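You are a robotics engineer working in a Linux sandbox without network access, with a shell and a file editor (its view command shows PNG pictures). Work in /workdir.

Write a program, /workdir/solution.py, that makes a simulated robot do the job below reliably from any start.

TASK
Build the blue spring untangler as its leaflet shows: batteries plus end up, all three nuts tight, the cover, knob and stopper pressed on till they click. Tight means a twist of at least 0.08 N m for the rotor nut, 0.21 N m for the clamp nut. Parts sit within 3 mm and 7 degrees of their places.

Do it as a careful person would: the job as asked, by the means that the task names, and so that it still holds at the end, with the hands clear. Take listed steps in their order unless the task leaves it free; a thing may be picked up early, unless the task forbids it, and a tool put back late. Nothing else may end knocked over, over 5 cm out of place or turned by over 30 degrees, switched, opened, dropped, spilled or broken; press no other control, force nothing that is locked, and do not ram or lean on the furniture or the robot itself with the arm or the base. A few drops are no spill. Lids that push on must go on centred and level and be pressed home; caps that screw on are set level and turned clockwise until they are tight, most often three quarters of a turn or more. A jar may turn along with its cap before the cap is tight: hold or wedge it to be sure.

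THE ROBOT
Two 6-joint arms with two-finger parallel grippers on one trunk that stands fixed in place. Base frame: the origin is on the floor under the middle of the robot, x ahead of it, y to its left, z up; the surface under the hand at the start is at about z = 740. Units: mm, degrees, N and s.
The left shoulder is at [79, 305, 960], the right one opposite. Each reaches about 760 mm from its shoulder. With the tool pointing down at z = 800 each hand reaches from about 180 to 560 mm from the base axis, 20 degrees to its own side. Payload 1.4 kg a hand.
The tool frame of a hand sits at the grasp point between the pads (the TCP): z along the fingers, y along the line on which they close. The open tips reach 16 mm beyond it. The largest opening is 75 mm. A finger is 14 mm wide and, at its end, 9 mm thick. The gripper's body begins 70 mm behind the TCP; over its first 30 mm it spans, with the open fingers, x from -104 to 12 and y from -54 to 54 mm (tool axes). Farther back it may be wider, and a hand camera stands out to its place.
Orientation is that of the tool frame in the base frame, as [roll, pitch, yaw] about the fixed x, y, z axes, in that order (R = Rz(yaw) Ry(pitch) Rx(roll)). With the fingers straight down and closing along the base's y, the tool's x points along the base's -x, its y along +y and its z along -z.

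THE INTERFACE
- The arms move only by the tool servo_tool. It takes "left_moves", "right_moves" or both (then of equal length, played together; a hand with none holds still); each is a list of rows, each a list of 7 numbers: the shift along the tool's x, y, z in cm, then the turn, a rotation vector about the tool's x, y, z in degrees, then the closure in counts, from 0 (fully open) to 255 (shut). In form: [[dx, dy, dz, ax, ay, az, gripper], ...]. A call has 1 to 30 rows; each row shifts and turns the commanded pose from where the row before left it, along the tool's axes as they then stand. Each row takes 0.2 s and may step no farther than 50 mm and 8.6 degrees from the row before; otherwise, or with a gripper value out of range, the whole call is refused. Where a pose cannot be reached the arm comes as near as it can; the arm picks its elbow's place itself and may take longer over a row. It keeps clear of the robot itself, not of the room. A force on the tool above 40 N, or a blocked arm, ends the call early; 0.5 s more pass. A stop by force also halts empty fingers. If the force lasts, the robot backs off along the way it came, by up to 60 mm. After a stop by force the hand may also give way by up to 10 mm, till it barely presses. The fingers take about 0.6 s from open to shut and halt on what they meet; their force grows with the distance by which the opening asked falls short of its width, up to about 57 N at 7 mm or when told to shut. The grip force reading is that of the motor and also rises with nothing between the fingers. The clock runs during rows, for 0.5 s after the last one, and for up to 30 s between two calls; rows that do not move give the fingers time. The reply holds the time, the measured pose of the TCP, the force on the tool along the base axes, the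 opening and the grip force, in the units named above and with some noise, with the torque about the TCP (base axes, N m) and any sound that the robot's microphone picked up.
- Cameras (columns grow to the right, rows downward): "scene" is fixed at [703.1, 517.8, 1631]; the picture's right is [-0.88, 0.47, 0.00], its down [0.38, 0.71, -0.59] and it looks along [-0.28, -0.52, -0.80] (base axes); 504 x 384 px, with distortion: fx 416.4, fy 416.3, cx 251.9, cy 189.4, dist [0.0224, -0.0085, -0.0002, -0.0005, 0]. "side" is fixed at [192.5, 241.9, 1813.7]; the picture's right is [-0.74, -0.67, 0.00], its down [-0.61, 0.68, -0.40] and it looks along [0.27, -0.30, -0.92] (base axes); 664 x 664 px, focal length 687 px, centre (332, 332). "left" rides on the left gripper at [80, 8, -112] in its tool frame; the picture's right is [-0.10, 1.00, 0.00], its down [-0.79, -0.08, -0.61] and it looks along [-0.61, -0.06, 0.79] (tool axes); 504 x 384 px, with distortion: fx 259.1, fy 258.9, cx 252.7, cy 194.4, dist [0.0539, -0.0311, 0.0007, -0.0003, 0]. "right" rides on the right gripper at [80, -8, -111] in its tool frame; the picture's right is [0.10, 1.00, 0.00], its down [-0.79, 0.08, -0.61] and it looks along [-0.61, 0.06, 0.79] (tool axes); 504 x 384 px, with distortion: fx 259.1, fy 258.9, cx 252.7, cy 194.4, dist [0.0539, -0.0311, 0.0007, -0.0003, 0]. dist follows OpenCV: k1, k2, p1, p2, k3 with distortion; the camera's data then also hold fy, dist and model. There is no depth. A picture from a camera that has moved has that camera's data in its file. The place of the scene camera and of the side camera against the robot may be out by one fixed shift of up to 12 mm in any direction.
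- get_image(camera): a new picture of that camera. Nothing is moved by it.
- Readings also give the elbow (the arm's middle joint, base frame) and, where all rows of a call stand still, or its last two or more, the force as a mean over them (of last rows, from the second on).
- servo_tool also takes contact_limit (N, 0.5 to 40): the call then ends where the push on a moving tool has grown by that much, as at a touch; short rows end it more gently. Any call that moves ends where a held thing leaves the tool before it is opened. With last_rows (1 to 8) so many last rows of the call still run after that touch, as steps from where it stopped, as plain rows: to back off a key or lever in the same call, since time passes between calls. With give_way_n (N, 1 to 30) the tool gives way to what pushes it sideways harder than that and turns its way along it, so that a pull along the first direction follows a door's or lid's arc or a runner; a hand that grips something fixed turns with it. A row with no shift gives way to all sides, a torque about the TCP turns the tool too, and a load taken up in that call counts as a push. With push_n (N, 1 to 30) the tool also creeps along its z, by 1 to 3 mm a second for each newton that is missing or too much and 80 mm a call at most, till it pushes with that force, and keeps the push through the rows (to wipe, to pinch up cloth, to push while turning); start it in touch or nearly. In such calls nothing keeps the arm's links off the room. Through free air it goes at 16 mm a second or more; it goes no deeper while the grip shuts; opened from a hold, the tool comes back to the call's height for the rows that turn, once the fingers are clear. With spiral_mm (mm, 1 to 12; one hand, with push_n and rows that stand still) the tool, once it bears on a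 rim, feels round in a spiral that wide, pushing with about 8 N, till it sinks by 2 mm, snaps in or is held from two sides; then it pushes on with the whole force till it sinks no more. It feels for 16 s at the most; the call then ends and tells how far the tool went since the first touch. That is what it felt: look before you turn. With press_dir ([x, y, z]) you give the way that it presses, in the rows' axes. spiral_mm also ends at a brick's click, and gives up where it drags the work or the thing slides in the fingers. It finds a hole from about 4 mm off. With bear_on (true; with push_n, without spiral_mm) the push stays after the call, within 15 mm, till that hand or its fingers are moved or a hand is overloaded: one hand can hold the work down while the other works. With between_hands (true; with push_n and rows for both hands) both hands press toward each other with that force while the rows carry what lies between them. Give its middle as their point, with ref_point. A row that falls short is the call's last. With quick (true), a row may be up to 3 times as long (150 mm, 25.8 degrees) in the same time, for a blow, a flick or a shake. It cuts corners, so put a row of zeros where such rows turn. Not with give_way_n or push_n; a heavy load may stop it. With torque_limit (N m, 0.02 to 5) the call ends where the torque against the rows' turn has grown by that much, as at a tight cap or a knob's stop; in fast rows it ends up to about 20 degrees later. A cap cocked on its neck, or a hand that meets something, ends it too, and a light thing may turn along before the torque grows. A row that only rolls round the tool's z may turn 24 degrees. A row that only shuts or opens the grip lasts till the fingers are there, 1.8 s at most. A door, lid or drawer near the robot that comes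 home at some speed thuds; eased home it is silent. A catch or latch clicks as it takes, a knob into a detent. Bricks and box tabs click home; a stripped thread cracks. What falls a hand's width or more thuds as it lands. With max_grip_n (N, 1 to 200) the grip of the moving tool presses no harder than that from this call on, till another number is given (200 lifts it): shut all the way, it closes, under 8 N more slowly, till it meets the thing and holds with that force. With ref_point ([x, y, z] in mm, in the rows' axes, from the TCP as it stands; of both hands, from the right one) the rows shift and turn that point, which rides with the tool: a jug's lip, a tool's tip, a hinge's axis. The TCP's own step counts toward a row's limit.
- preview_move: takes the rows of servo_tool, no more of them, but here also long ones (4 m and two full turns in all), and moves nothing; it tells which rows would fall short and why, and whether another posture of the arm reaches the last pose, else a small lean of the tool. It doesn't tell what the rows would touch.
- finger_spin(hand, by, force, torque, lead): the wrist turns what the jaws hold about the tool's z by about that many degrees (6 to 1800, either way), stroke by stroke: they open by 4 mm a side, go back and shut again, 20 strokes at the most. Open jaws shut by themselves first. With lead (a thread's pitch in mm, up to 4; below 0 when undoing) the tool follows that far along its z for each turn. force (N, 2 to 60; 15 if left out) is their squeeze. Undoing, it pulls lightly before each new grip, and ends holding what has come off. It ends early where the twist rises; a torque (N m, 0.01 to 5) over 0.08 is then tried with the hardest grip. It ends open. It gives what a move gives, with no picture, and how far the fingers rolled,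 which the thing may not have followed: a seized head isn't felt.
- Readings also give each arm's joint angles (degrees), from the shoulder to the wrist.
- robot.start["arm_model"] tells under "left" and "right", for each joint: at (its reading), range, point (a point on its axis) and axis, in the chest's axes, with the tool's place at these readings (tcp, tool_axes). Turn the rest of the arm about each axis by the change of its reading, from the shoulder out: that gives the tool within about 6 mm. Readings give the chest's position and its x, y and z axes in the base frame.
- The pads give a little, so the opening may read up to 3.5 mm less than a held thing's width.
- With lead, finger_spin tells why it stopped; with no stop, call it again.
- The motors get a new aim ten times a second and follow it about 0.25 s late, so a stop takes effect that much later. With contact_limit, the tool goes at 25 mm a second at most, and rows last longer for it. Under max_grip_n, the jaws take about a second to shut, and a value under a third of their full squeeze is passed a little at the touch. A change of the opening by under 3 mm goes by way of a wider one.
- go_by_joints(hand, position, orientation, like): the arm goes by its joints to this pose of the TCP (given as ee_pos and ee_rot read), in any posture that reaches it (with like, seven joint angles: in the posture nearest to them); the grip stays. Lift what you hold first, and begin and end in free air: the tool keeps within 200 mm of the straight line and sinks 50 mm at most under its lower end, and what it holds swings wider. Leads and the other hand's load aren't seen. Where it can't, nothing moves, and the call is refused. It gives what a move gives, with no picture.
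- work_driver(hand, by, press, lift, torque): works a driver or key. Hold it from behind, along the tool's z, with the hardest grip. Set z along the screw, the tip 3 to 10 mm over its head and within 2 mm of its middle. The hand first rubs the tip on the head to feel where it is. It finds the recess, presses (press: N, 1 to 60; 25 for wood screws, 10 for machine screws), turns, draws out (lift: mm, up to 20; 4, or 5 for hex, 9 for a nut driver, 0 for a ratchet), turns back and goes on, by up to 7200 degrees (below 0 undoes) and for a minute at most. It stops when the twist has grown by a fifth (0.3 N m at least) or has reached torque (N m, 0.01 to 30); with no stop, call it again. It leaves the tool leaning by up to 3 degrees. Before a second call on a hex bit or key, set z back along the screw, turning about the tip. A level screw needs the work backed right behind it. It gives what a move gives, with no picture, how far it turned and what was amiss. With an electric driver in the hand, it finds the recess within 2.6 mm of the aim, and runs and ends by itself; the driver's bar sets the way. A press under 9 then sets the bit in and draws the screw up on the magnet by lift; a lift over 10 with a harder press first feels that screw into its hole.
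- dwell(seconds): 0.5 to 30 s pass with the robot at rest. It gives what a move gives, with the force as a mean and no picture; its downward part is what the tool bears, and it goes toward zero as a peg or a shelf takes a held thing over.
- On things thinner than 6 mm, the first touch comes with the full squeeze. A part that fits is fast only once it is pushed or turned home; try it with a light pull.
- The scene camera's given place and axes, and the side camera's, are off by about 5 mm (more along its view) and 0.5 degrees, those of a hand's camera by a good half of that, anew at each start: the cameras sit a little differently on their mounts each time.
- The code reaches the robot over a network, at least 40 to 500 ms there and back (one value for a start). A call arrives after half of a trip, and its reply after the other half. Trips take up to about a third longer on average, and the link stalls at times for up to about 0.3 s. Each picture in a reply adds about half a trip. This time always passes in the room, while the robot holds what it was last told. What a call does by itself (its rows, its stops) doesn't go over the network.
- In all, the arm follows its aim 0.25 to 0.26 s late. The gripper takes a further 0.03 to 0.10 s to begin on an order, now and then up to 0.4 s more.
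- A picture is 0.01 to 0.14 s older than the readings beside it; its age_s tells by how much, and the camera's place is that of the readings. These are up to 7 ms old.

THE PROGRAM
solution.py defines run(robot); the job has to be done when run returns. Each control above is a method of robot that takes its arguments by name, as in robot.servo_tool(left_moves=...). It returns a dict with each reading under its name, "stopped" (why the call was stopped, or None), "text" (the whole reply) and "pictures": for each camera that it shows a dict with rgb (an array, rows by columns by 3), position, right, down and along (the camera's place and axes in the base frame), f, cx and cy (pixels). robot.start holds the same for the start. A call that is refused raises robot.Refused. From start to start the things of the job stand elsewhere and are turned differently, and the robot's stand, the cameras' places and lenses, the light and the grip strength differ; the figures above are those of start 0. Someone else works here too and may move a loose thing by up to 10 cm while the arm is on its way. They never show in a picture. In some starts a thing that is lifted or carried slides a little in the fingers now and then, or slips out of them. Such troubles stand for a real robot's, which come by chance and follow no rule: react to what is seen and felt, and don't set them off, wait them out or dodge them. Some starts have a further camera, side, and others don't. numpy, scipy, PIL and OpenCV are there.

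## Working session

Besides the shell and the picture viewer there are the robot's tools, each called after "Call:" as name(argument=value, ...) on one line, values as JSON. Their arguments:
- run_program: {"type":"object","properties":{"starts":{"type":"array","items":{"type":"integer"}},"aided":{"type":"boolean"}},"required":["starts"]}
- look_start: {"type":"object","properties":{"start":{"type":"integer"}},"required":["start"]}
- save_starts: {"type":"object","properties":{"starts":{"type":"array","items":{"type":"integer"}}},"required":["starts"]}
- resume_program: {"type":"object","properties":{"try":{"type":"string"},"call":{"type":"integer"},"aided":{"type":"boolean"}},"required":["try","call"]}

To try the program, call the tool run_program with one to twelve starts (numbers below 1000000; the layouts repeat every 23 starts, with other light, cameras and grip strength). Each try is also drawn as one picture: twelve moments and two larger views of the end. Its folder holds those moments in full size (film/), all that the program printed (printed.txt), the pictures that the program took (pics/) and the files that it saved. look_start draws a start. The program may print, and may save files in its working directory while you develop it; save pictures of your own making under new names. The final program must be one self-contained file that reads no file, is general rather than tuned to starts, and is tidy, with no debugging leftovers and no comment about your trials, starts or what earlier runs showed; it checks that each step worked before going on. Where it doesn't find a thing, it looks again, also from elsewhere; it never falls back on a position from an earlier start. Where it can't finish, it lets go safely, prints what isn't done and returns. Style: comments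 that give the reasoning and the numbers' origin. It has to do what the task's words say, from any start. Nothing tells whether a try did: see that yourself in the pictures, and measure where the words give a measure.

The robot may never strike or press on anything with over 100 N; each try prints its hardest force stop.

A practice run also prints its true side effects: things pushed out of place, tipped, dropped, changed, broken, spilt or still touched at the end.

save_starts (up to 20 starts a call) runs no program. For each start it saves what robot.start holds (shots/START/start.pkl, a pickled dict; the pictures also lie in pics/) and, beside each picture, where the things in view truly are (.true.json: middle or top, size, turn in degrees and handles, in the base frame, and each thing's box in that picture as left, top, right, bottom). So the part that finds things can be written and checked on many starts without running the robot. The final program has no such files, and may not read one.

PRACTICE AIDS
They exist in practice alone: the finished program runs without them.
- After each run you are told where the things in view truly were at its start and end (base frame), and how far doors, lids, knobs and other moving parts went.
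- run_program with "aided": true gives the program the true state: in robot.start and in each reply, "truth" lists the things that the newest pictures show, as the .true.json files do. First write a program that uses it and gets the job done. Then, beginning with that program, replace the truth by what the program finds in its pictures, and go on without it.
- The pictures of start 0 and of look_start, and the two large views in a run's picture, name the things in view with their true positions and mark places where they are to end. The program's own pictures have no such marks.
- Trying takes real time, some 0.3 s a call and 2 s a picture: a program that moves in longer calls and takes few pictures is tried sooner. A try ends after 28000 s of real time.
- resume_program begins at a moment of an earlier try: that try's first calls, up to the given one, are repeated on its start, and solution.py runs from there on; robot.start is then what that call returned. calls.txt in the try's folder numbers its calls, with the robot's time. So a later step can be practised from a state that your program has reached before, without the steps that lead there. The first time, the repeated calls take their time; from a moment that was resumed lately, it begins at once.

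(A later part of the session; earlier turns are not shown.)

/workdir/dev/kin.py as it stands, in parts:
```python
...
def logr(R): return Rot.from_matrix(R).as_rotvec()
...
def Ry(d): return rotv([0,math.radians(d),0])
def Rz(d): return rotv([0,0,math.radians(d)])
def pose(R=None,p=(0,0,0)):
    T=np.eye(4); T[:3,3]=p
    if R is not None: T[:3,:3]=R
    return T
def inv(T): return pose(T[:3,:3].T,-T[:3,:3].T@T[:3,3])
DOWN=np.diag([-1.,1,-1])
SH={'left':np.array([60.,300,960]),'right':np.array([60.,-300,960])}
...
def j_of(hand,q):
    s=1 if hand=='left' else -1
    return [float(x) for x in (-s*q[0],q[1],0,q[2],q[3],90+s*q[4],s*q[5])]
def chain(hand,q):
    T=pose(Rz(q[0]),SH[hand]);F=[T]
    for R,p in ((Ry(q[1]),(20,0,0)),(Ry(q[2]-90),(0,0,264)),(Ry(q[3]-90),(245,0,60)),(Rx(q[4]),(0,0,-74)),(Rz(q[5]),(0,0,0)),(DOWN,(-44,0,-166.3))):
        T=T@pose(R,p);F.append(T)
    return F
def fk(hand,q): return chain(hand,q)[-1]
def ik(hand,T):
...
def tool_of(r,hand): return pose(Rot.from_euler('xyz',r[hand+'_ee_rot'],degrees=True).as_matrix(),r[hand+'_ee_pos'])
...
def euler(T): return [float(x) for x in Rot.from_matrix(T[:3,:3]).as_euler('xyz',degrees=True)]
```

View /workdir/v/a.png

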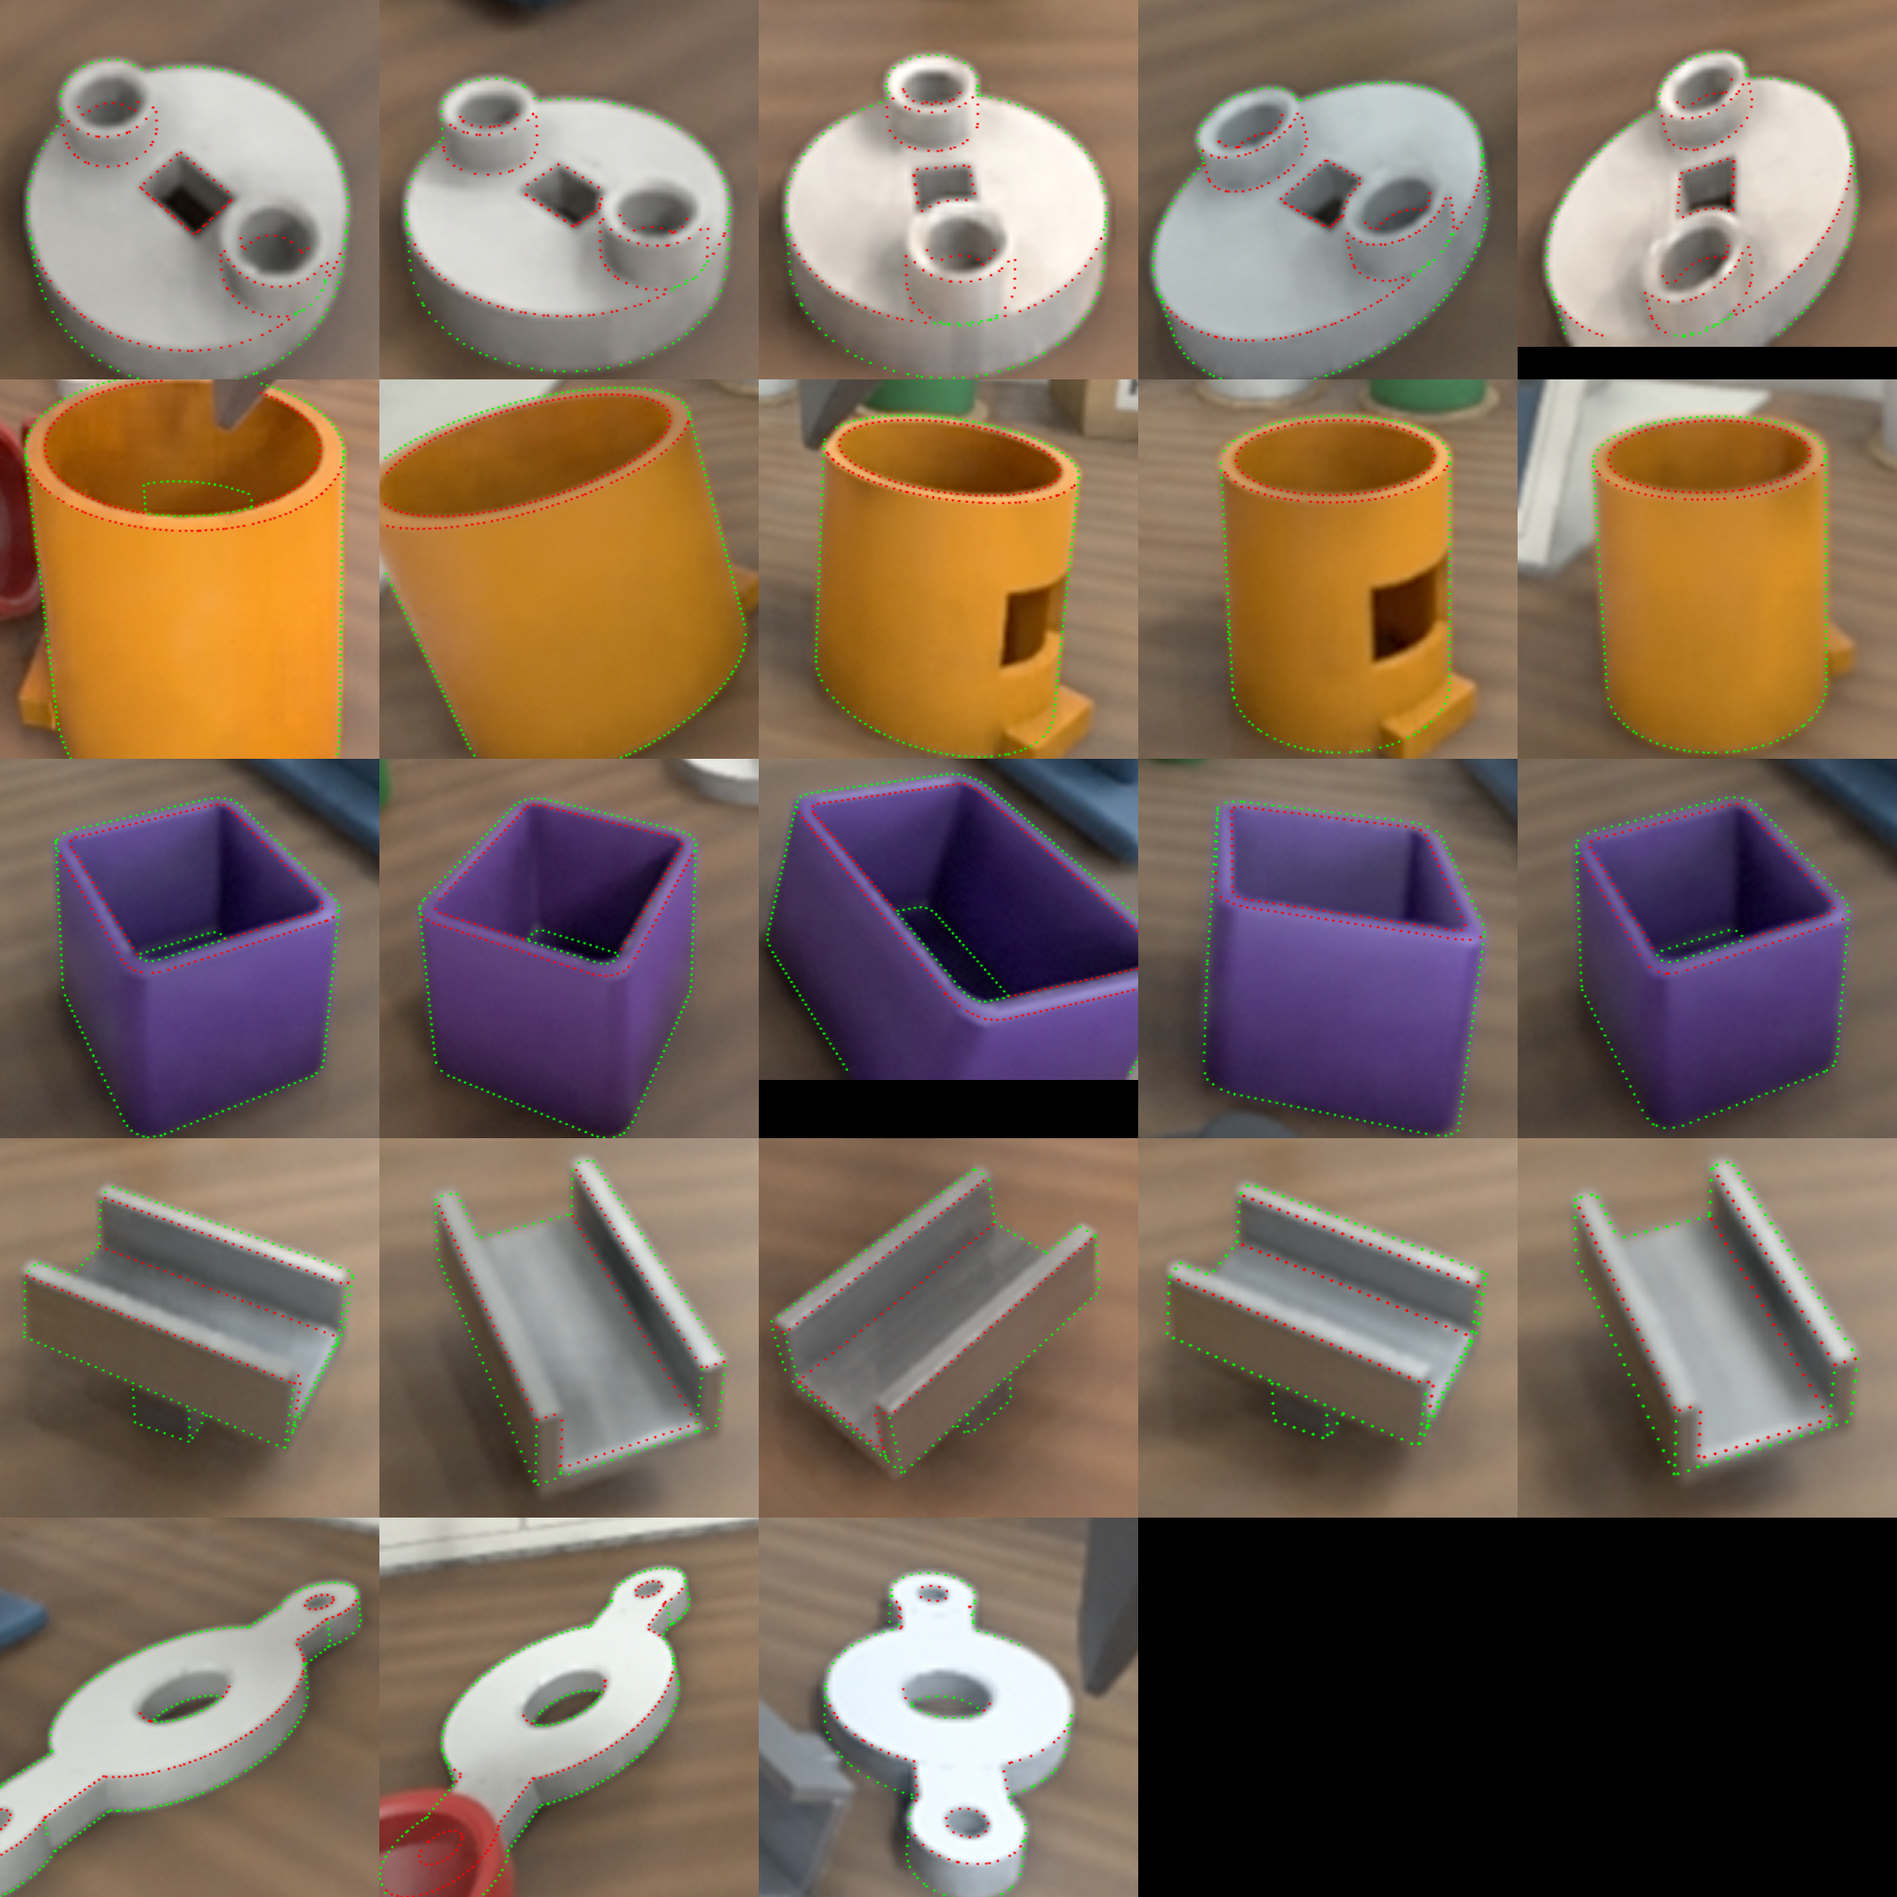

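```bash
cd /workdir; time OMP_NUM_THREADS=1 python t15.py cell spacer hopper cover knob nut peg; python - <<'E'
import cv2
im=cv2.imread('/workdir/v/a.png');cv2.imwrite('/workdir/v/a.png',cv2.resize(im[:,:384*4],None,fx=.62,fy=.62,interpolation=cv2.INTER_AREA))
E
```

```text
battery cell 20 [(0.75, 47), (0.8, 110), (0.83, 35), (0.75, 36), (0.9, -95), (0.84, -37), (0.83, 36), (0.75, 33), (0.72, 99), (0.72, 36), (0.77, 35), (0.75, 99), (0.76, 47), (0.75, 36), (0.71, 110), (0.81, 110), (0.74, -37), (0.72, 47), (0.75, 35), (0.76, 33)]
{'r': 12.53, 'b': 37.14, 'h': 48.13, 'e': 0.68, 'n': 3.28} 0.94
spacer ring 6 [(0.9, 64), (0.89, 33), (0.91, 64), (0.87, -136), (0.93, 33), (0.89, 33)]
{'r': 11.37, 'h': 10, 'i': 7.3, 'c': 0.34} 0.94
feed hopper 6 [(0.78, 18), (0.77, 18), (0.77, 18), (0.76, 18), (0.82, -10), (0.78, 18)]
{'n': 8.72, 'z0': 8.34, 'c': 13.54, 'z1': 8.43, 'm': 10.18, 'r': 23.29, 'z2': 32.92, 'h': 42, 'i': 20.08} 0.84
battery cover 16 [(1.0, 90), (0.98, 90), (0.98, 90), (0.99, 90), (0.98, 90), (0.99, 90), (0.99, 90), (1.0, 90), (0.95, 90), (0.94, 90), (0.97, 90), (0.93, 90), (0.99, 90), (1.0, 90), (0.95, 90), (0.92, 90)]
{'a': 36.5, 'b': 19.85, 'h': 27.25} 0.98
speed knob 20 [(1.0, 155), (1.0, 48), (1.0, 155), (1.0, 125), (1.0, 155), (1.0, 45), (0.97, 45), (1.0, 125), (1.0, 155), (0.98, 125), (1.0, 48), (1.0, 45), (0.94, 155), (0.89, 48), (1.0, 48), (1.0, 48), (1.0, 45), (1.0, 125), (1.0, 155), (1.0, 48)]
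{'r': 12.46, 'h': 17.5, 'e': 2.07} 0.99
rotor nut 20 [(0.73, -147), (0.73, 109), (0.89, -147), (0.73, 109), (0.8, -147), (0.75, -79), (0.81, -128), (0.83, -128), (0.77, -79), (0.77, -147), (0.77, -79), (0.79, -79), (0.8, -128), (0.71, -147), (0.74, -79), (0.88, -79), (0.83, 109), (0.78, -128), (0.82, 109), (0.81, -128)]
{'n': 6.06, 'z': 7.74, 'r': 8.73, 'h': 18, 'i': 2.79} 0.91
clamp nut 20 [(0.97, 0), (0.93, 0), (0.98, 0), (0.96, 0), (0.98, 0), (1.0, 0), (0.95, 0), (0.99, 0), (0.96, 0), (0.98, 0), (0.93, 0), (0.95, 0), (0.93, 0), (0.92, 0), (0.98, 0), (0.89, 0), (0.98, 0), (1.0, 0), (0.98, 0), (0.96, 0)]
{'n': 7.92, 'z': 5.19, 'r': 13.48, 'c': 2.87, 'h': 17, 'i': 3.74} 0.97
beater peg 15 [(1.0, 29), (0.96, -21), (0.94, 112), (0.94, -32), (0.96, 112), (1.0, 29), (0.98, 29), (0.98, 112), (0.74, -21), (0.93, -32), (1.0, 56), (1.0, 29), (0.84, 56), (1.0, 29), (0.95, 56)]
{'r': 4.06, 'e': 1.41, 'h': 32} 0.96
real	0m45.892s
user	0m43.152s
sys	0m3.031s
```

View /workdir/v/a.png

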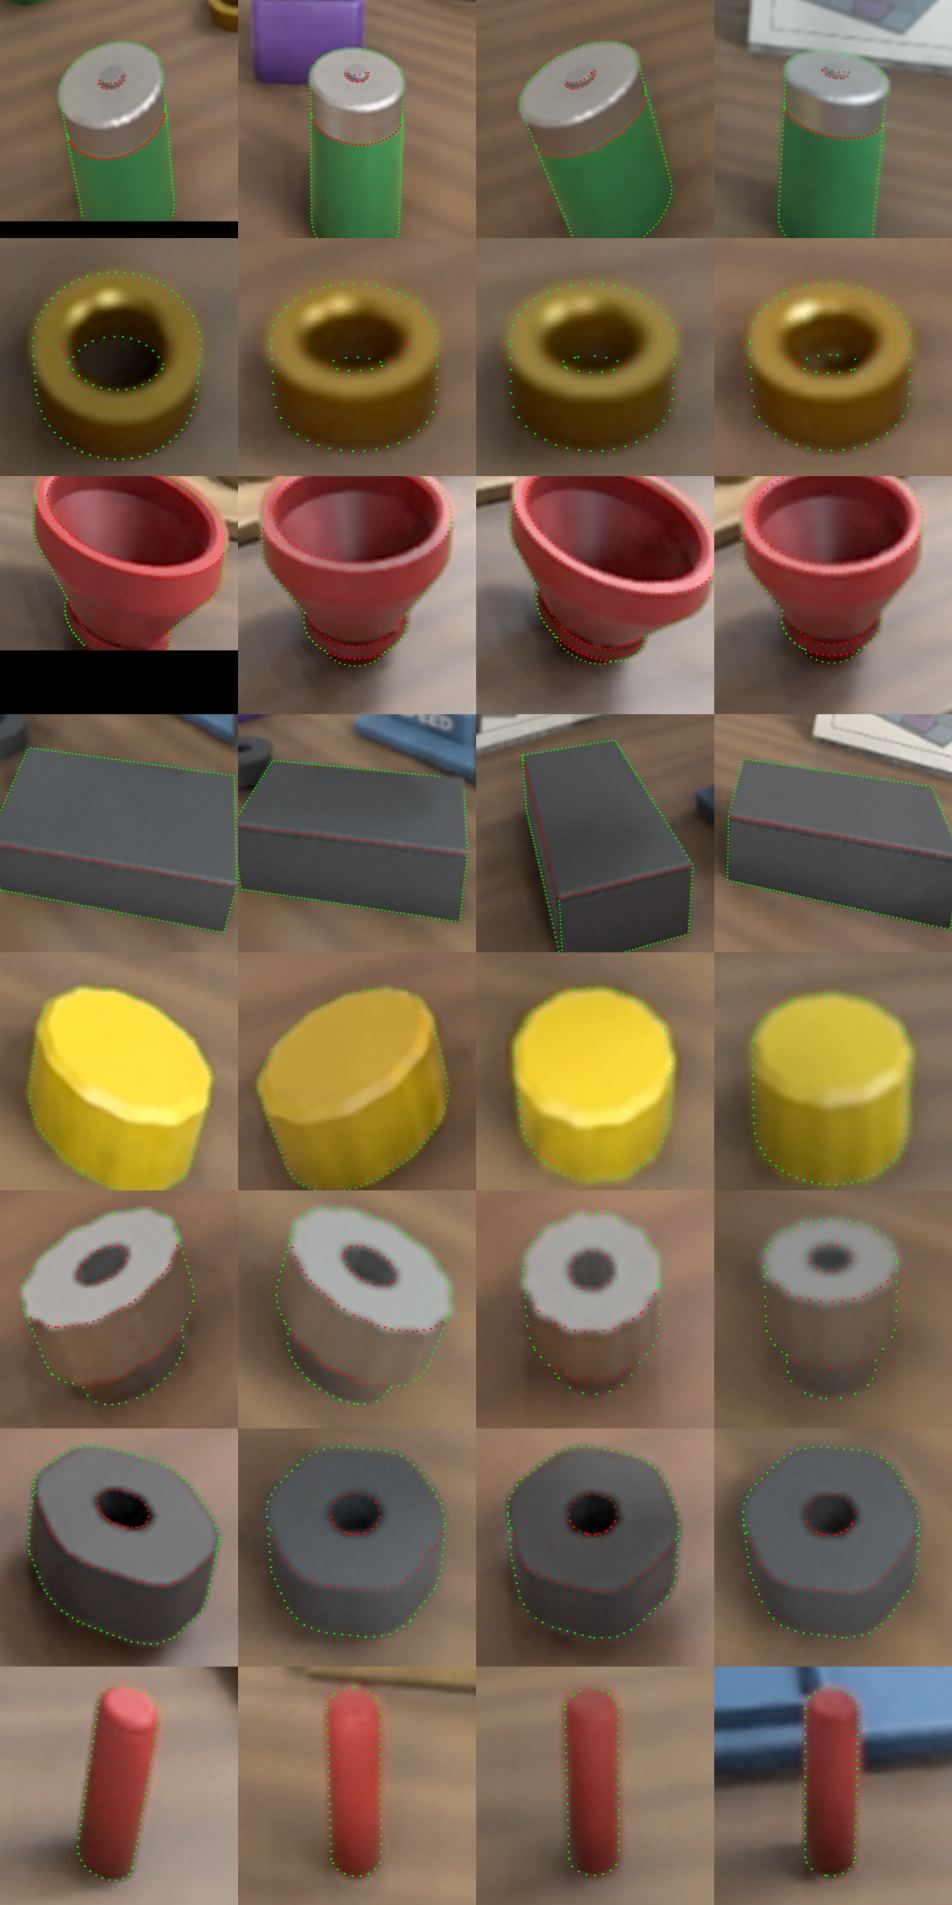

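```bash
cd /workdir; cat > t16.py <<'E'
exec(open('fitbase.py').read().split("if __name__")[0])
def jac(h,q):
    F=chain(h,q);p=F[-1][:3,3];A=[F[k][:3,a] for k,a in enumerate((2,1,1,1,0,2))]
    return np.array([np.r_[np.cross(a,p-F[k][:3,3]),a] for k,a in enumerate(A)]).T
for f in ('007_start0','007_start3','007_start13','006_start18','006_start5','006_start14','006_start10'):
    st,LOG,FR=pickle.load(open(f'runs/{f}/log.pkl','rb'))
    for hh in SH:
        X=[];Y=[]
        for h,tag,q,r in FR:
            if h!=hh: continue
            qc=np.atleast_2d(q)[-1];qi=ik(h,tool_of(r,h))
            if qi is None or np.abs(qc-qi).max()>3: continue
            X.append(np.radians(qc-qi));Y.append(-jac(h,qi).T@np.r_[np.array(r[h+'_wrist_force'])/1000,r[h+'_ft_torque']])
        if len(X)<20: continue
        X,Y=np.array(X),np.array(Y);k=[np.polyfit(X[:,j],Y[:,j],1) for j in range(6)]
        print(f,hh[0],len(X),'K',np.array([x[0] for x in k]).round(1),'res',np.array([np.std(Y[:,j]-np.polyval(k[j],X[:,j])) for j in range(6)]),'lag+',np.degrees(np.percentile(X,85,0)),'lag-',np.degrees(np.percentile(X,15,0)))
E
python t16.py
```

```text
007_start0 r 61 K [ 25.    3.7  64.5 -25.9   5.1   1.1] res [0.25 0.34 0.53 0.4  0.11 0.05] lag+ [0.32 0.6  0.61 0.6  0.48 0.47] lag- [-0.27 -1.03 -0.41 -0.66 -0.61 -0.54]
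007_start3 l 62 K [ 16.6   0.5  56.8 -35.1   1.1   4.4] res [0.21 0.34 0.56 0.43 0.09 0.05] lag+ [0.24 0.72 0.51 0.49 0.62 0.41] lag- [-0.22 -0.88 -0.6  -0.42 -0.6  -0.41]
007_start13 l 62 K [ 28.4  -0.4  55.  -24.3   2.3   3.5] res [0.2  0.36 0.53 0.4  0.09 0.05] lag+ [0.24 0.7  0.56 0.67 0.51 0.54] lag- [-0.33 -0.81 -0.63 -0.78 -0.48 -0.4 ]
006_start18 l 27 K [ 27.3 -11.7  78.7 -34.2   1.4   4.3] res [0.24 0.53 0.47 0.7  0.08 0.04] lag+ [0.32 0.78 0.7  0.83 0.31 0.19] lag- [-0.15 -0.99 -0.88 -0.66 -0.7  -0.34]
006_start18 r 39 K [ 22.4  -8.6  78.1 -20.6  -1.8   5.7] res [0.22 0.52 0.49 0.68 0.12 0.08] lag+ [0.27 0.87 0.77 0.91 0.65 0.53] lag- [-0.31 -0.95 -0.79 -0.74 -0.52 -0.42]
006_start5 l 44 K [ 27.8  -7.8  63.2 -20.8  -2.7   4.4] res [0.25 0.53 0.72 0.7  0.1  0.05] lag+ [0.18 0.76 0.65 0.79 0.55 0.42] lag- [-0.23 -0.88 -0.8  -0.65 -0.68 -0.49]
006_start5 r 27 K [ 36.3 -16.9  45.1 -28.1   3.    4.7] res [0.22 0.68 0.78 0.81 0.1  0.05] lag+ [0.28 0.94 1.   1.   0.51 0.31] lag- [-0.15 -1.1  -1.56 -1.05 -0.35 -0.38]
006_start14 l 54 K [  9.2  -0.9  63.1 -19.3   0.8   6.4] res [0.23 0.52 0.58 0.58 0.1  0.05] lag+ [0.18 0.75 0.65 0.82 0.61 0.4 ] lag- [-0.22 -0.79 -0.71 -0.76 -0.58 -0.26]
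006_start10 l 28 K [ 35.4   2.5  76.3 -28.6   1.    2. ] res [0.2  0.46 0.51 0.53 0.1  0.05] lag+ [0.19 0.68 0.61 0.7  0.46 0.38] lag- [-0.21 -0.8  -0.71 -0.52 -0.49 -0.45]
006_start10 r 33 K [ 58.8  -7.7  92.9 -55.9   7.4   4.5] res [0.29 0.6  0.55 0.64 0.12 0.08] lag+ [0.06 0.85 0.68 0.62 0.52 0.39] lag- [-0.27 -0.95 -0.66 -0.56 -0.36 -0.36]
```

```bash
cd /workdir; cat > dev/ex4.py <<'E'
LOG=[];FR=[]
def jac(h,q):
    F=chain(h,q);p=F[-1][:3,3];A=[F[k][:3,a] for k,a in enumerate((2,1,1,1,0,2))]
    return np.array([np.r_[np.cross(a,p-F[k][:3,3]),a] for k,a in enumerate(A)]).T
BAND=np.array([.26,.82,.55,.6,.55,.45]);K=np.array([80,80,80,10,10,10.])
def run(robot):
    cmd={};G={'left':0,'right':0}
    def keep(r): return {k:v for k,v in r.items() if k not in('text','truth','pictures')}
    def go(h,T):
        q=ik(h,T)
        r=robot.go_by_joints(hand=h,position=[float(x) for x in T[:3,3]],orientation=euler(T),like=j_of(h,q));cmd[h]=T;FR.append((h,'go',q,keep(r),None));return r
    def path(h,qs,tag,want=None,**kw):
        rows=[]
        for q in qs:
            T=fk(h,q);D=inv(cmd[h])@T;rows.append([*(D[:3,3]/10).tolist(),*np.degrees(logr(D[:3,:3])).tolist(),G[h]]);cmd[h]=T
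        r=robot.servo_tool(**{h+'_moves':rows},**kw);FR.append((h,tag,np.array(qs),keep(r),want));return r
    def snap(h,tag):
        r=robot.get_image(camera=h);LOG.append((h,tag,FR[-1][3],r['pictures'][h],len(FR)))
    things=robot.start['truth']
    for h,s in (('left',1),('right',-1)):
        q=np.array([35*s,-5,100,60,0,0.]);go(h,fk(h,q))
        for g in (0,50,100,150,200,255):
            G[h]=g;path(h,[q]*5,'grip');snap(h,'finger')
    h,s=('left',1) if robot.start['left_ee_pos'][2]>robot.start['right_ee_pos'][2] else ('right',-1)
    spots=[(x,y*s) for x in range(380,460,20) for y in range(300,520,20)]
    x,y=max(spots,key=lambda p:min(np.hypot(p[0]-d-t['centre'][0],p[1]-t['centre'][1]) for t in things for d in (0,60,120)))
    def at(z,tilt,az=0,dx=0,dy=0): return ik(h,pose(Rz(az)@Ry(-tilt)@DOWN,(x+dx,y+dy,z)))
    rng=np.random.default_rng(1)
    for mode in ('ff','dither','dither2','ffshake'):
        for tilt,az in ((25,0),(35,30)):
            go(h,fk(h,at(900,tilt,az)));last=at(900,tilt,az);sg=np.zeros(6)
            for z in (880,870,862,856,852,848,840):
                goal=at(z,tilt,az,*rng.normal(0,.7,2));n=3 if mode=='ff' else 8
                d=goal-last;sg=np.where(np.abs(d)>.08,np.sign(d),0)
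                if mode=='ff': qs=[last+d*(k+1)/n+sg*BAND for k in range(n)]
                elif mode=='dither': qs=[last+d*min(1,(k+1)/4)+BAND*[1,1,-1,1,1,1]*(-1)**k*a for k,a in enumerate((1.8,1.8,1.7,1.6,1.5,1.35,1.2,1.05,0))]
                elif mode=='dither2': qs=[last+d*min(1,(k+1)/4)+BAND*[1,1,-1,1,1,1]*(-1)**k*a for k,a in enumerate((2.6,2.6,2.4,2.2,2,1.8,1.6,1.4,1.2,0))]
                else: qs=[last+d*min(1,(k+1)/2)+BAND*[1,1,-1,1,1,1]*(-1)**(k//2)*a for k,a in enumerate((1.5,1.5,1.3,1.3,1.15,1.15,1.,1.,0))]
                path(h,qs,mode,goal);last=goal
    for tilt,az in ((5,0),(35,0),(30,50)):
        go(h,fk(h,at(810,tilt,az)));z=810
        for z in range(790,715,-8):
            r=path(h,[at(z+4,tilt,az),at(z,tilt,az)],'down')
            if tool_of(r,h)[2,3]-z>13: break
        q0=ik(h,tool_of(r,h));J=jac(h,q0);J[:3]+=np.cross(J[3:].T,fk(h,q0)[:3,2]*16).T
        for F in ((0,0,-5),(0,0,-10),(0,0,-20),(5,0,-20),(-5,0,-20),(0,4,-20),(0,-4,-20),(0,0,-28),(0,0,-10),(0,0,-3)):
            q=q0+np.degrees(J[:3].T@F/1000/K);p=ik(h,cmd[h]);r=path(h,[p+(q-p)*k/4 for k in (1,2,3,4,4,4)],'push',(q0,F))
            if r['stopped']: print(r['text']);cmd[h]=tool_of(r,h)
        snap(h,'push');p=ik(h,cmd[h]);path(h,[p+(at(810,tilt,az)-p)*k/5 for k in range(1,6)],'up')
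    pickle.dump((robot.start,LOG,FR),open('log.pkl','wb'))
E
cat dev/kin.py dev/ex4.py > solution.py
```

```text
(no output)
```

Call:
run_program(starts=[2,6,8,20], aided=true)

```text
start 2: the program ran to its end; ended at 245 s after 146 calls; force stops 0; side effects: none; picture: runs/008_start2/film.png
truly, at the start (base frame, mm): battery cell middle [561.0, 133.0, 765.0], turned -85.0 degrees; beater peg middle [571.0, -413.0, 756.0], turned 75.0 degrees; battery cell middle [313.0, 110.0, 765.0], turned -9.0 degrees; beater peg middle [293.0, -452.0, 756.0], turned 176.0 degrees; spacer ring middle [368.0, -124.0, 745.0], turned -18.0 degrees; beater rotor middle [621.0, 231.0, 748.0], turned -85.0 degrees; untangler drum middle [709.0, -426.0, 770.0], turned -72.0 degrees; outlet chute middle [421.0, 51.0, 754.0], turned -68.0 degrees; spring cup middle [423.0, 153.0, 759.0], turned 35.0 degrees; drum plate middle [571.0, -289.0, 744.0], turned 89.0 degrees; feed hopper middle [326.0, -206.0, 761.0], turned 90.0 degrees; battery cover middle [562.0, 39.0, 754.0], turned -85.0 degrees; speed knob middle [302.0, -3.0, 749.0], turned -138.0 degrees; rotor nut middle [432.0, -458.0, 749.0], turned -135.0 degrees; clamp nut middle [365.0, 73.0, 748.0], turned -91.0 degrees; clamp nut middle [375.0, -5.0, 748.0], turned -35.0 degrees
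truly, at the end (base frame, mm): battery cell middle [561.0, 133.0, 765.0], turned -85.0 degrees; beater peg middle [571.0, -413.0, 756.0], turned 75.0 degrees; battery cell middle [313.0, 110.0, 765.0], turned -9.0 degrees; beater peg middle [293.0, -452.0, 756.0], turned 176.0 degrees; spacer ring middle [368.0, -124.0, 745.0], turned -18.0 degrees; beater rotor middle [621.0, 231.0, 748.0], turned -85.0 degrees; untangler drum middle [709.0, -426.0, 770.0], turned -72.0 degrees; outlet chute middle [421.0, 51.0, 754.0], turned -68.0 degrees; spring cup middle [423.0, 153.0, 759.0], turned 35.0 degrees; drum plate middle [571.0, -289.0, 744.0], turned 89.0 degrees; feed hopper middle [326.0, -206.0, 761.0], turned 90.0 degrees; battery cover middle [562.0, 39.0, 754.0], turned -85.0 degrees; speed knob middle [302.0, -3.0, 749.0], turned -138.0 degrees; rotor nut middle [432.0, -458.0, 749.0], turned -135.0 degrees; clamp nut middle [365.0, 73.0, 748.0], turned -91.0 degrees; clamp nut middle [375.0, -5.0, 748.0], turned -35.0 degrees
rce: [6.73, -3.84, 11.01]
right_ft_torque: [-0.02, -0.08, -0.01]
right_width: 0.0
right_grasp_force: 38.7
right_joint angles: [-3.4, 22.7, 0.0, 137.9, -18.8, 88.3, -3.1]
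right_elbow: [180.7, -307.7, 1199.6]
right joints allow a turn about the tool's z of: [120.0, -120.0]
chest position: [0.0, 0.0, 960.2]
chest axes: [[1.0, 0.0, 0.0], [0.0, 1.0, 0.0], [0.0, 0.0, 1.0]]
stops so far: 2
stopped in row 6 (right hand): the arm was blocked (hand on something outside); the commanded pose is now the measured one
time_s: 209.6
left_ee_pos: [311.8, 477.3, 1024.5]
left_ee_rot: [179.8, 24.7, -145.2]
left_wrist_force: [0.5, 0.3, -0.2]
left_mean force: [-0.2, 0.11, 0.19]
left_ft_torque: [0.01, -0.01, -0.01]
left_width: 0.0
left_grasp_force: 38.9
left_joint angles: [-35.0, -4.7, 0.0, 99.8, 60.3, 90.1, -0.2]
left_elbow: [60.6, 300.3, 1220.9]
right_ee_pos: [435.6, -320.4, 777.3]
right_ee_rot: [-179.3, 38.8, -179.5]
right_wrist_force: [0.4, 1.1, 0.9]
right_mean force: [5.35, 2.47, 11.75]
right_ft_torque: [0.04, -0.08, 0.03]
right_width: 0.0
right_grasp_force: 38.6
right_joint angles: [-3.5, 22.8, 0.0, 137.9, -19.4, 88.2, -3.1]
right_elbow: [181.4, -307.1, 1205.5]
right joints allow a turn about the tool's z of: [120.0, -120.0]
chest position: [0.0, 0.0, 960.2]
chest axes: [[1.0, 0.0, 0.0], [0.0, 1.0, 0.0], [0.0, 0.0, 1.0]]
stops so far: 3
stopped in row 6 (right hand): the arm was blocked (hand on something outside); the commanded pose is now the measured one
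time_s: 211.5
left_ee_pos: [311.8, 477.3, 1024.5]
left_ee_rot: [179.8, 24.7, -145.2]
left_wrist_force: [0.8, -0.2, 0.1]
left_ft_torque: [0.01, 0.01, -0.03]
left_width: 0.0
left_grasp_force: 38.7
left_joint angles: [-35.0, -4.7, 0.0, 99.8, 60.3, 90.1, -0.2]
left_elbow: [60.6, 300.3, 1220.9]
right_ee_pos: [435.7, -320.1, 774.2]
right_ee_rot: [-179.3, 39.0, -179.6]
right_wrist_force: [0.5, -0.6, 1.7]
right_ft_torque: [-0.04, -0.05, 0.01]
right_width: 0.0
right_grasp_force: 38.3
right_joint angles: [-3.5, 23.5, 0.0, 138.2, -20.6, 88.3, -3.0]
right_elbow: [185.2, -307.5, 1202.1]
right hand out of reach, approached as far as the arm can: row 4 (row 4: the arm would meet the robot's body; short by 17.0 mm and 3.0 degrees)
right joints allow a turn about the tool's z of: [120.0, -120.0]
chest position: [-0.1, 0.0, 960.2]
chest axes: [[1.0, -0.0001, 0.0], [0.0001, 1.0, 0.0], [0.0, 0.0, 1.0]]
stops so far: 4
stopped in row 5 (right hand): the arm was blocked (hand on something outside); the commanded pose is now the measured one

start 6: the program ran to its end; ended at 241 s after 159 calls; force stops 0; side effects: none; picture: runs/008_start6/film.png
truly, at the start (base frame, mm): battery cell middle [516.0, 422.0, 765.0], turned -54.0 degrees; beater peg middle [447.0, -36.0, 756.0], turned 15.0 degrees; battery cell middle [503.0, 243.0, 765.0], turned -78.0 degrees; beater peg middle [390.0, 100.0, 756.0], turned -45.0 degrees; spacer ring middle [328.0, 301.0, 745.0], turned 125.0 degrees; beater rotor middle [713.0, 370.0, 748.0], turned 178.0 degrees; untangler drum middle [448.0, -247.0, 770.0], turned 69.0 degrees; outlet chute middle [302.0, -246.0, 754.0], turned -151.0 degrees; spring cup middle [424.0, 329.0, 759.0], turned 3.0 degrees; drum plate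 middle [691.0, -281.0, 744.0], turned -98.0 degrees; feed hopper middle [548.0, -89.0, 761.0], turned -98.0 degrees; battery cover middle [345.0, 178.0, 754.0], turned -122.0 degrees; speed knob middle [304.0, -28.0, 749.0], turned -147.0 degrees; rotor nut middle [676.0, -177.0, 749.0], turned 169.0 degrees; clamp nut middle [556.0, 260.0, 748.0], turned 75.0 degrees; clamp nut middle [359.0, 3.0, 748.0], turned -88.0 degrees
truly, at the end (base frame, mm): battery cell middle [516.0, 422.0, 765.0], turned -54.0 degrees; beater peg middle [447.0, -36.0, 756.0], turned 15.0 degrees; battery cell middle [503.0, 243.0, 765.0], turned -78.0 degrees; beater peg middle [390.0, 100.0, 756.0], turned -45.0 degrees; spacer ring middle [328.0, 301.0, 745.0], turned 125.0 degrees; beater rotor middle [713.0, 370.0, 748.0], turned 178.0 degrees; untangler drum middle [448.0, -247.0, 770.0], turned 69.0 degrees; outlet chute middle [302.0, -246.0, 754.0], turned -151.0 degrees; spring cup middle [424.0, 329.0, 759.0], turned 3.0 degrees; drum plate middle [691.0, -281.0, 744.0], turned -98.0 degrees; feed hopper middle [548.0, -89.0, 761.0], turned -98.0 degrees; battery cover middle [345.0, 178.0, 754.0], turned -122.0 degrees; speed knob middle [304.0, -28.0, 749.0], turned -147.0 degrees; rotor nut middle [676.0, -177.0, 749.0], turned 169.0 degrees; clamp nut middle [556.0, 260.0, 748.0], turned 75.0 degrees; clamp nut middle [359.0, 3.0, 748.0], turned -88.0 degrees
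time_s: 200.7
left_ee_pos: [385.0, 505.5, 742.1]
left_ee_rot: [-179.8, 36.9, -179.5]
left_wrist_force: [0.5, -0.8, 1.2]
left_mean force: [6.65, 2.41, 17.24]
left_ft_torque: [0.01, -0.05, -0.01]
left_width: 0.0
left_grasp_force: 42.0
left_joint angles: [-38.3, 33.0, 0.0, 129.7, -13.3, 68.2, -31.8]
left_elbow: [187.9, 402.7, 1179.7]
right_ee_pos: [312.1, -475.6, 1024.3]
right_ee_rot: [179.8, 24.7, 145.0]
right_wrist_force: [-0.5, 0.0, 0.1]
right_mean force: [-0.09, 0.3, -0.13]
right_ft_torque: [-0.03, 0.01, 0.0]
right_width: 0.2
right_grasp_force: 42.4
right_joint angles: [-35.0, -4.9, 0.0, 100.0, 60.2, 89.8, 0.0]
right_elbow: [61.9, -300.3, 1224.7]
left joints allow a turn about the tool's z of: [80.0, -160.0]
chest position: [0.0, -0.1, 960.0]
chest axes: [[1.0, 0.0, 0.0], [0.0, 1.0, 0.0], [0.0, 0.0, 1.0]]
stops so far: 1
stopped in row 6 (left hand): the arm was blocked (hand on something outside); the commanded pose is now the measured one

start 8: the program ran to its end; ended at 235 s after 150 calls; force stops 0; side effects: none; picture: runs/008_start8/film.png
truly, at the start (base frame, mm): battery cell middle [520.0, 176.0, 765.0], turned -67.0 degrees; beater peg middle [339.0, -342.0, 756.0], turned -53.0 degrees; battery cell middle [591.0, 128.0, 765.0], turned 170.0 degrees; beater peg middle [559.0, -246.0, 756.0], turned -94.0 degrees; spacer ring middle [415.0, 247.0, 745.0], turned 156.0 degrees; beater rotor middle [469.0, 309.0, 748.0], turned 75.0 degrees; untangler drum middle [545.0, -323.0, 770.0], turned -49.0 degrees; outlet chute middle [330.0, -29.0, 754.0], turned 53.0 degrees; spring cup middle [357.0, 259.0, 759.0], turned -82.0 degrees; drum plate middle [559.0, -164.0, 744.0], turned 2.0 degrees; feed hopper middle [468.0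, -407.0, 761.0], turned -105.0 degrees; battery cover middle [602.0, 216.0, 754.0], turned -158.0 degrees; speed knob middle [674.0, 257.0, 749.0], turned 172.0 degrees; rotor nut middle [613.0, -91.0, 749.0], turned 61.0 degrees; clamp nut middle [296.0, -126.0, 748.0], turned 124.0 degrees; clamp nut middle [367.0, 143.0, 748.0], turned 15.0 degrees
truly, at the end (base frame, mm): battery cell middle [520.0, 176.0, 765.0], turned -67.0 degrees; beater peg middle [339.0, -342.0, 756.0], turned -53.0 degrees; battery cell middle [591.0, 128.0, 765.0], turned 170.0 degrees; beater peg middle [559.0, -246.0, 756.0], turned -94.0 degrees; spacer ring middle [415.0, 247.0, 745.0], turned 156.0 degrees; beater rotor middle [469.0, 309.0, 748.0], turned 75.0 degrees; untangler drum middle [545.0, -323.0, 770.0], turned -49.0 degrees; outlet chute middle [330.0, -29.0, 754.0], turned 53.0 degrees; spring cup middle [357.0, 259.0, 759.0], turned -82.0 degrees; drum plate middle [559.0, -164.0, 744.0], turned 2.0 degrees; feed hopper middle [468.0, -407.0, 761.0], turned -105.0 degrees; battery cover middle [602.0, 216.0, 754.0], turned -158.0 degrees; speed knob middle [674.0, 257.0, 749.0], turned 172.0 degrees; rotor nut middle [613.0, -91.0, 749.0], turned 61.0 degrees; clamp nut middle [296.0, -126.0, 748.0], turned 124.0 degrees; clamp nut middle [367.0, 143.0, 748.0], turned 15.0 degrees

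start 20: the program ran to its end; ended at 248 s after 150 calls; force stops 0; side effects: none; picture: runs/008_start20/film.png
truly, at the start (base frame, mm): battery cell middle [460.0, 292.0, 765.0], turned 140.0 degrees; beater peg middle [618.0, -128.0, 756.0], turned 177.0 degrees; battery cell middle [306.0, 294.0, 765.0], turned -170.0 degrees; beater peg middle [439.0, -256.0, 756.0], turned -57.0 degrees; spacer ring middle [437.0, 350.0, 745.0], turned -37.0 degrees; beater rotor middle [563.0, 285.0, 748.0], turned -30.0 degrees; untangler drum middle [601.0, -220.0, 770.0], turned 132.0 degrees; outlet chute middle [471.0, -309.0, 754.0], turned -126.0 degrees; spring cup middle [561.0, 365.0, 759.0], turned -94.0 degrees; drum plate middle [564.0, -66.0, 744.0], turned -9.0 degrees; feed hopper middle [498.0, -170.0, 761.0], turned -149.0 degrees; battery cover middle [446.0, 231.0, 754.0], turned 103.0 degrees; speed knob middle [324.0, 174.0, 749.0], turned -174.0 degrees; rotor nut middle [286.0, 95.0, 749.0], turned -49.0 degrees; clamp nut middle [369.0, 250.0, 748.0], turned -13.0 degrees; clamp nut middle [300.0, -7.0, 748.0], turned -86.0 degrees
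truly, at the end (base frame, mm): battery cell middle [460.0, 292.0, 765.0], turned 140.0 degrees; beater peg middle [618.0, -128.0, 756.0], turned 177.0 degrees; battery cell middle [306.0, 294.0, 765.0], turned -170.0 degrees; beater peg middle [439.0, -256.0, 756.0], turned -57.0 degrees; spacer ring middle [437.0, 350.0, 745.0], turned -37.0 degrees; beater rotor middle [563.0, 285.0, 748.0], turned -30.0 degrees; untangler drum middle [601.0, -220.0, 770.0], turned 132.0 degrees; outlet chute middle [471.0, -309.0, 754.0], turned -126.0 degrees; spring cup middle [561.0, 365.0, 759.0], turned -94.0 degrees; drum plate middle [564.0, -66.0, 744.0], turned -9.0 degrees; feed hopper middle [498.0, -170.0, 761.0], turned -149.0 degrees; battery cover middle [446.0, 231.0, 754.0], turned 103.0 degrees; speed knob middle [324.0, 174.0, 749.0], turned -174.0 degrees; rotor nut middle [286.0, 95.0, 749.0], turned -49.0 degrees; clamp nut middle [369.0, 250.0, 748.0], turned -13.0 degrees; clamp nut middle [300.0, -7.0, 748.0], turned -86.0 degrees
```

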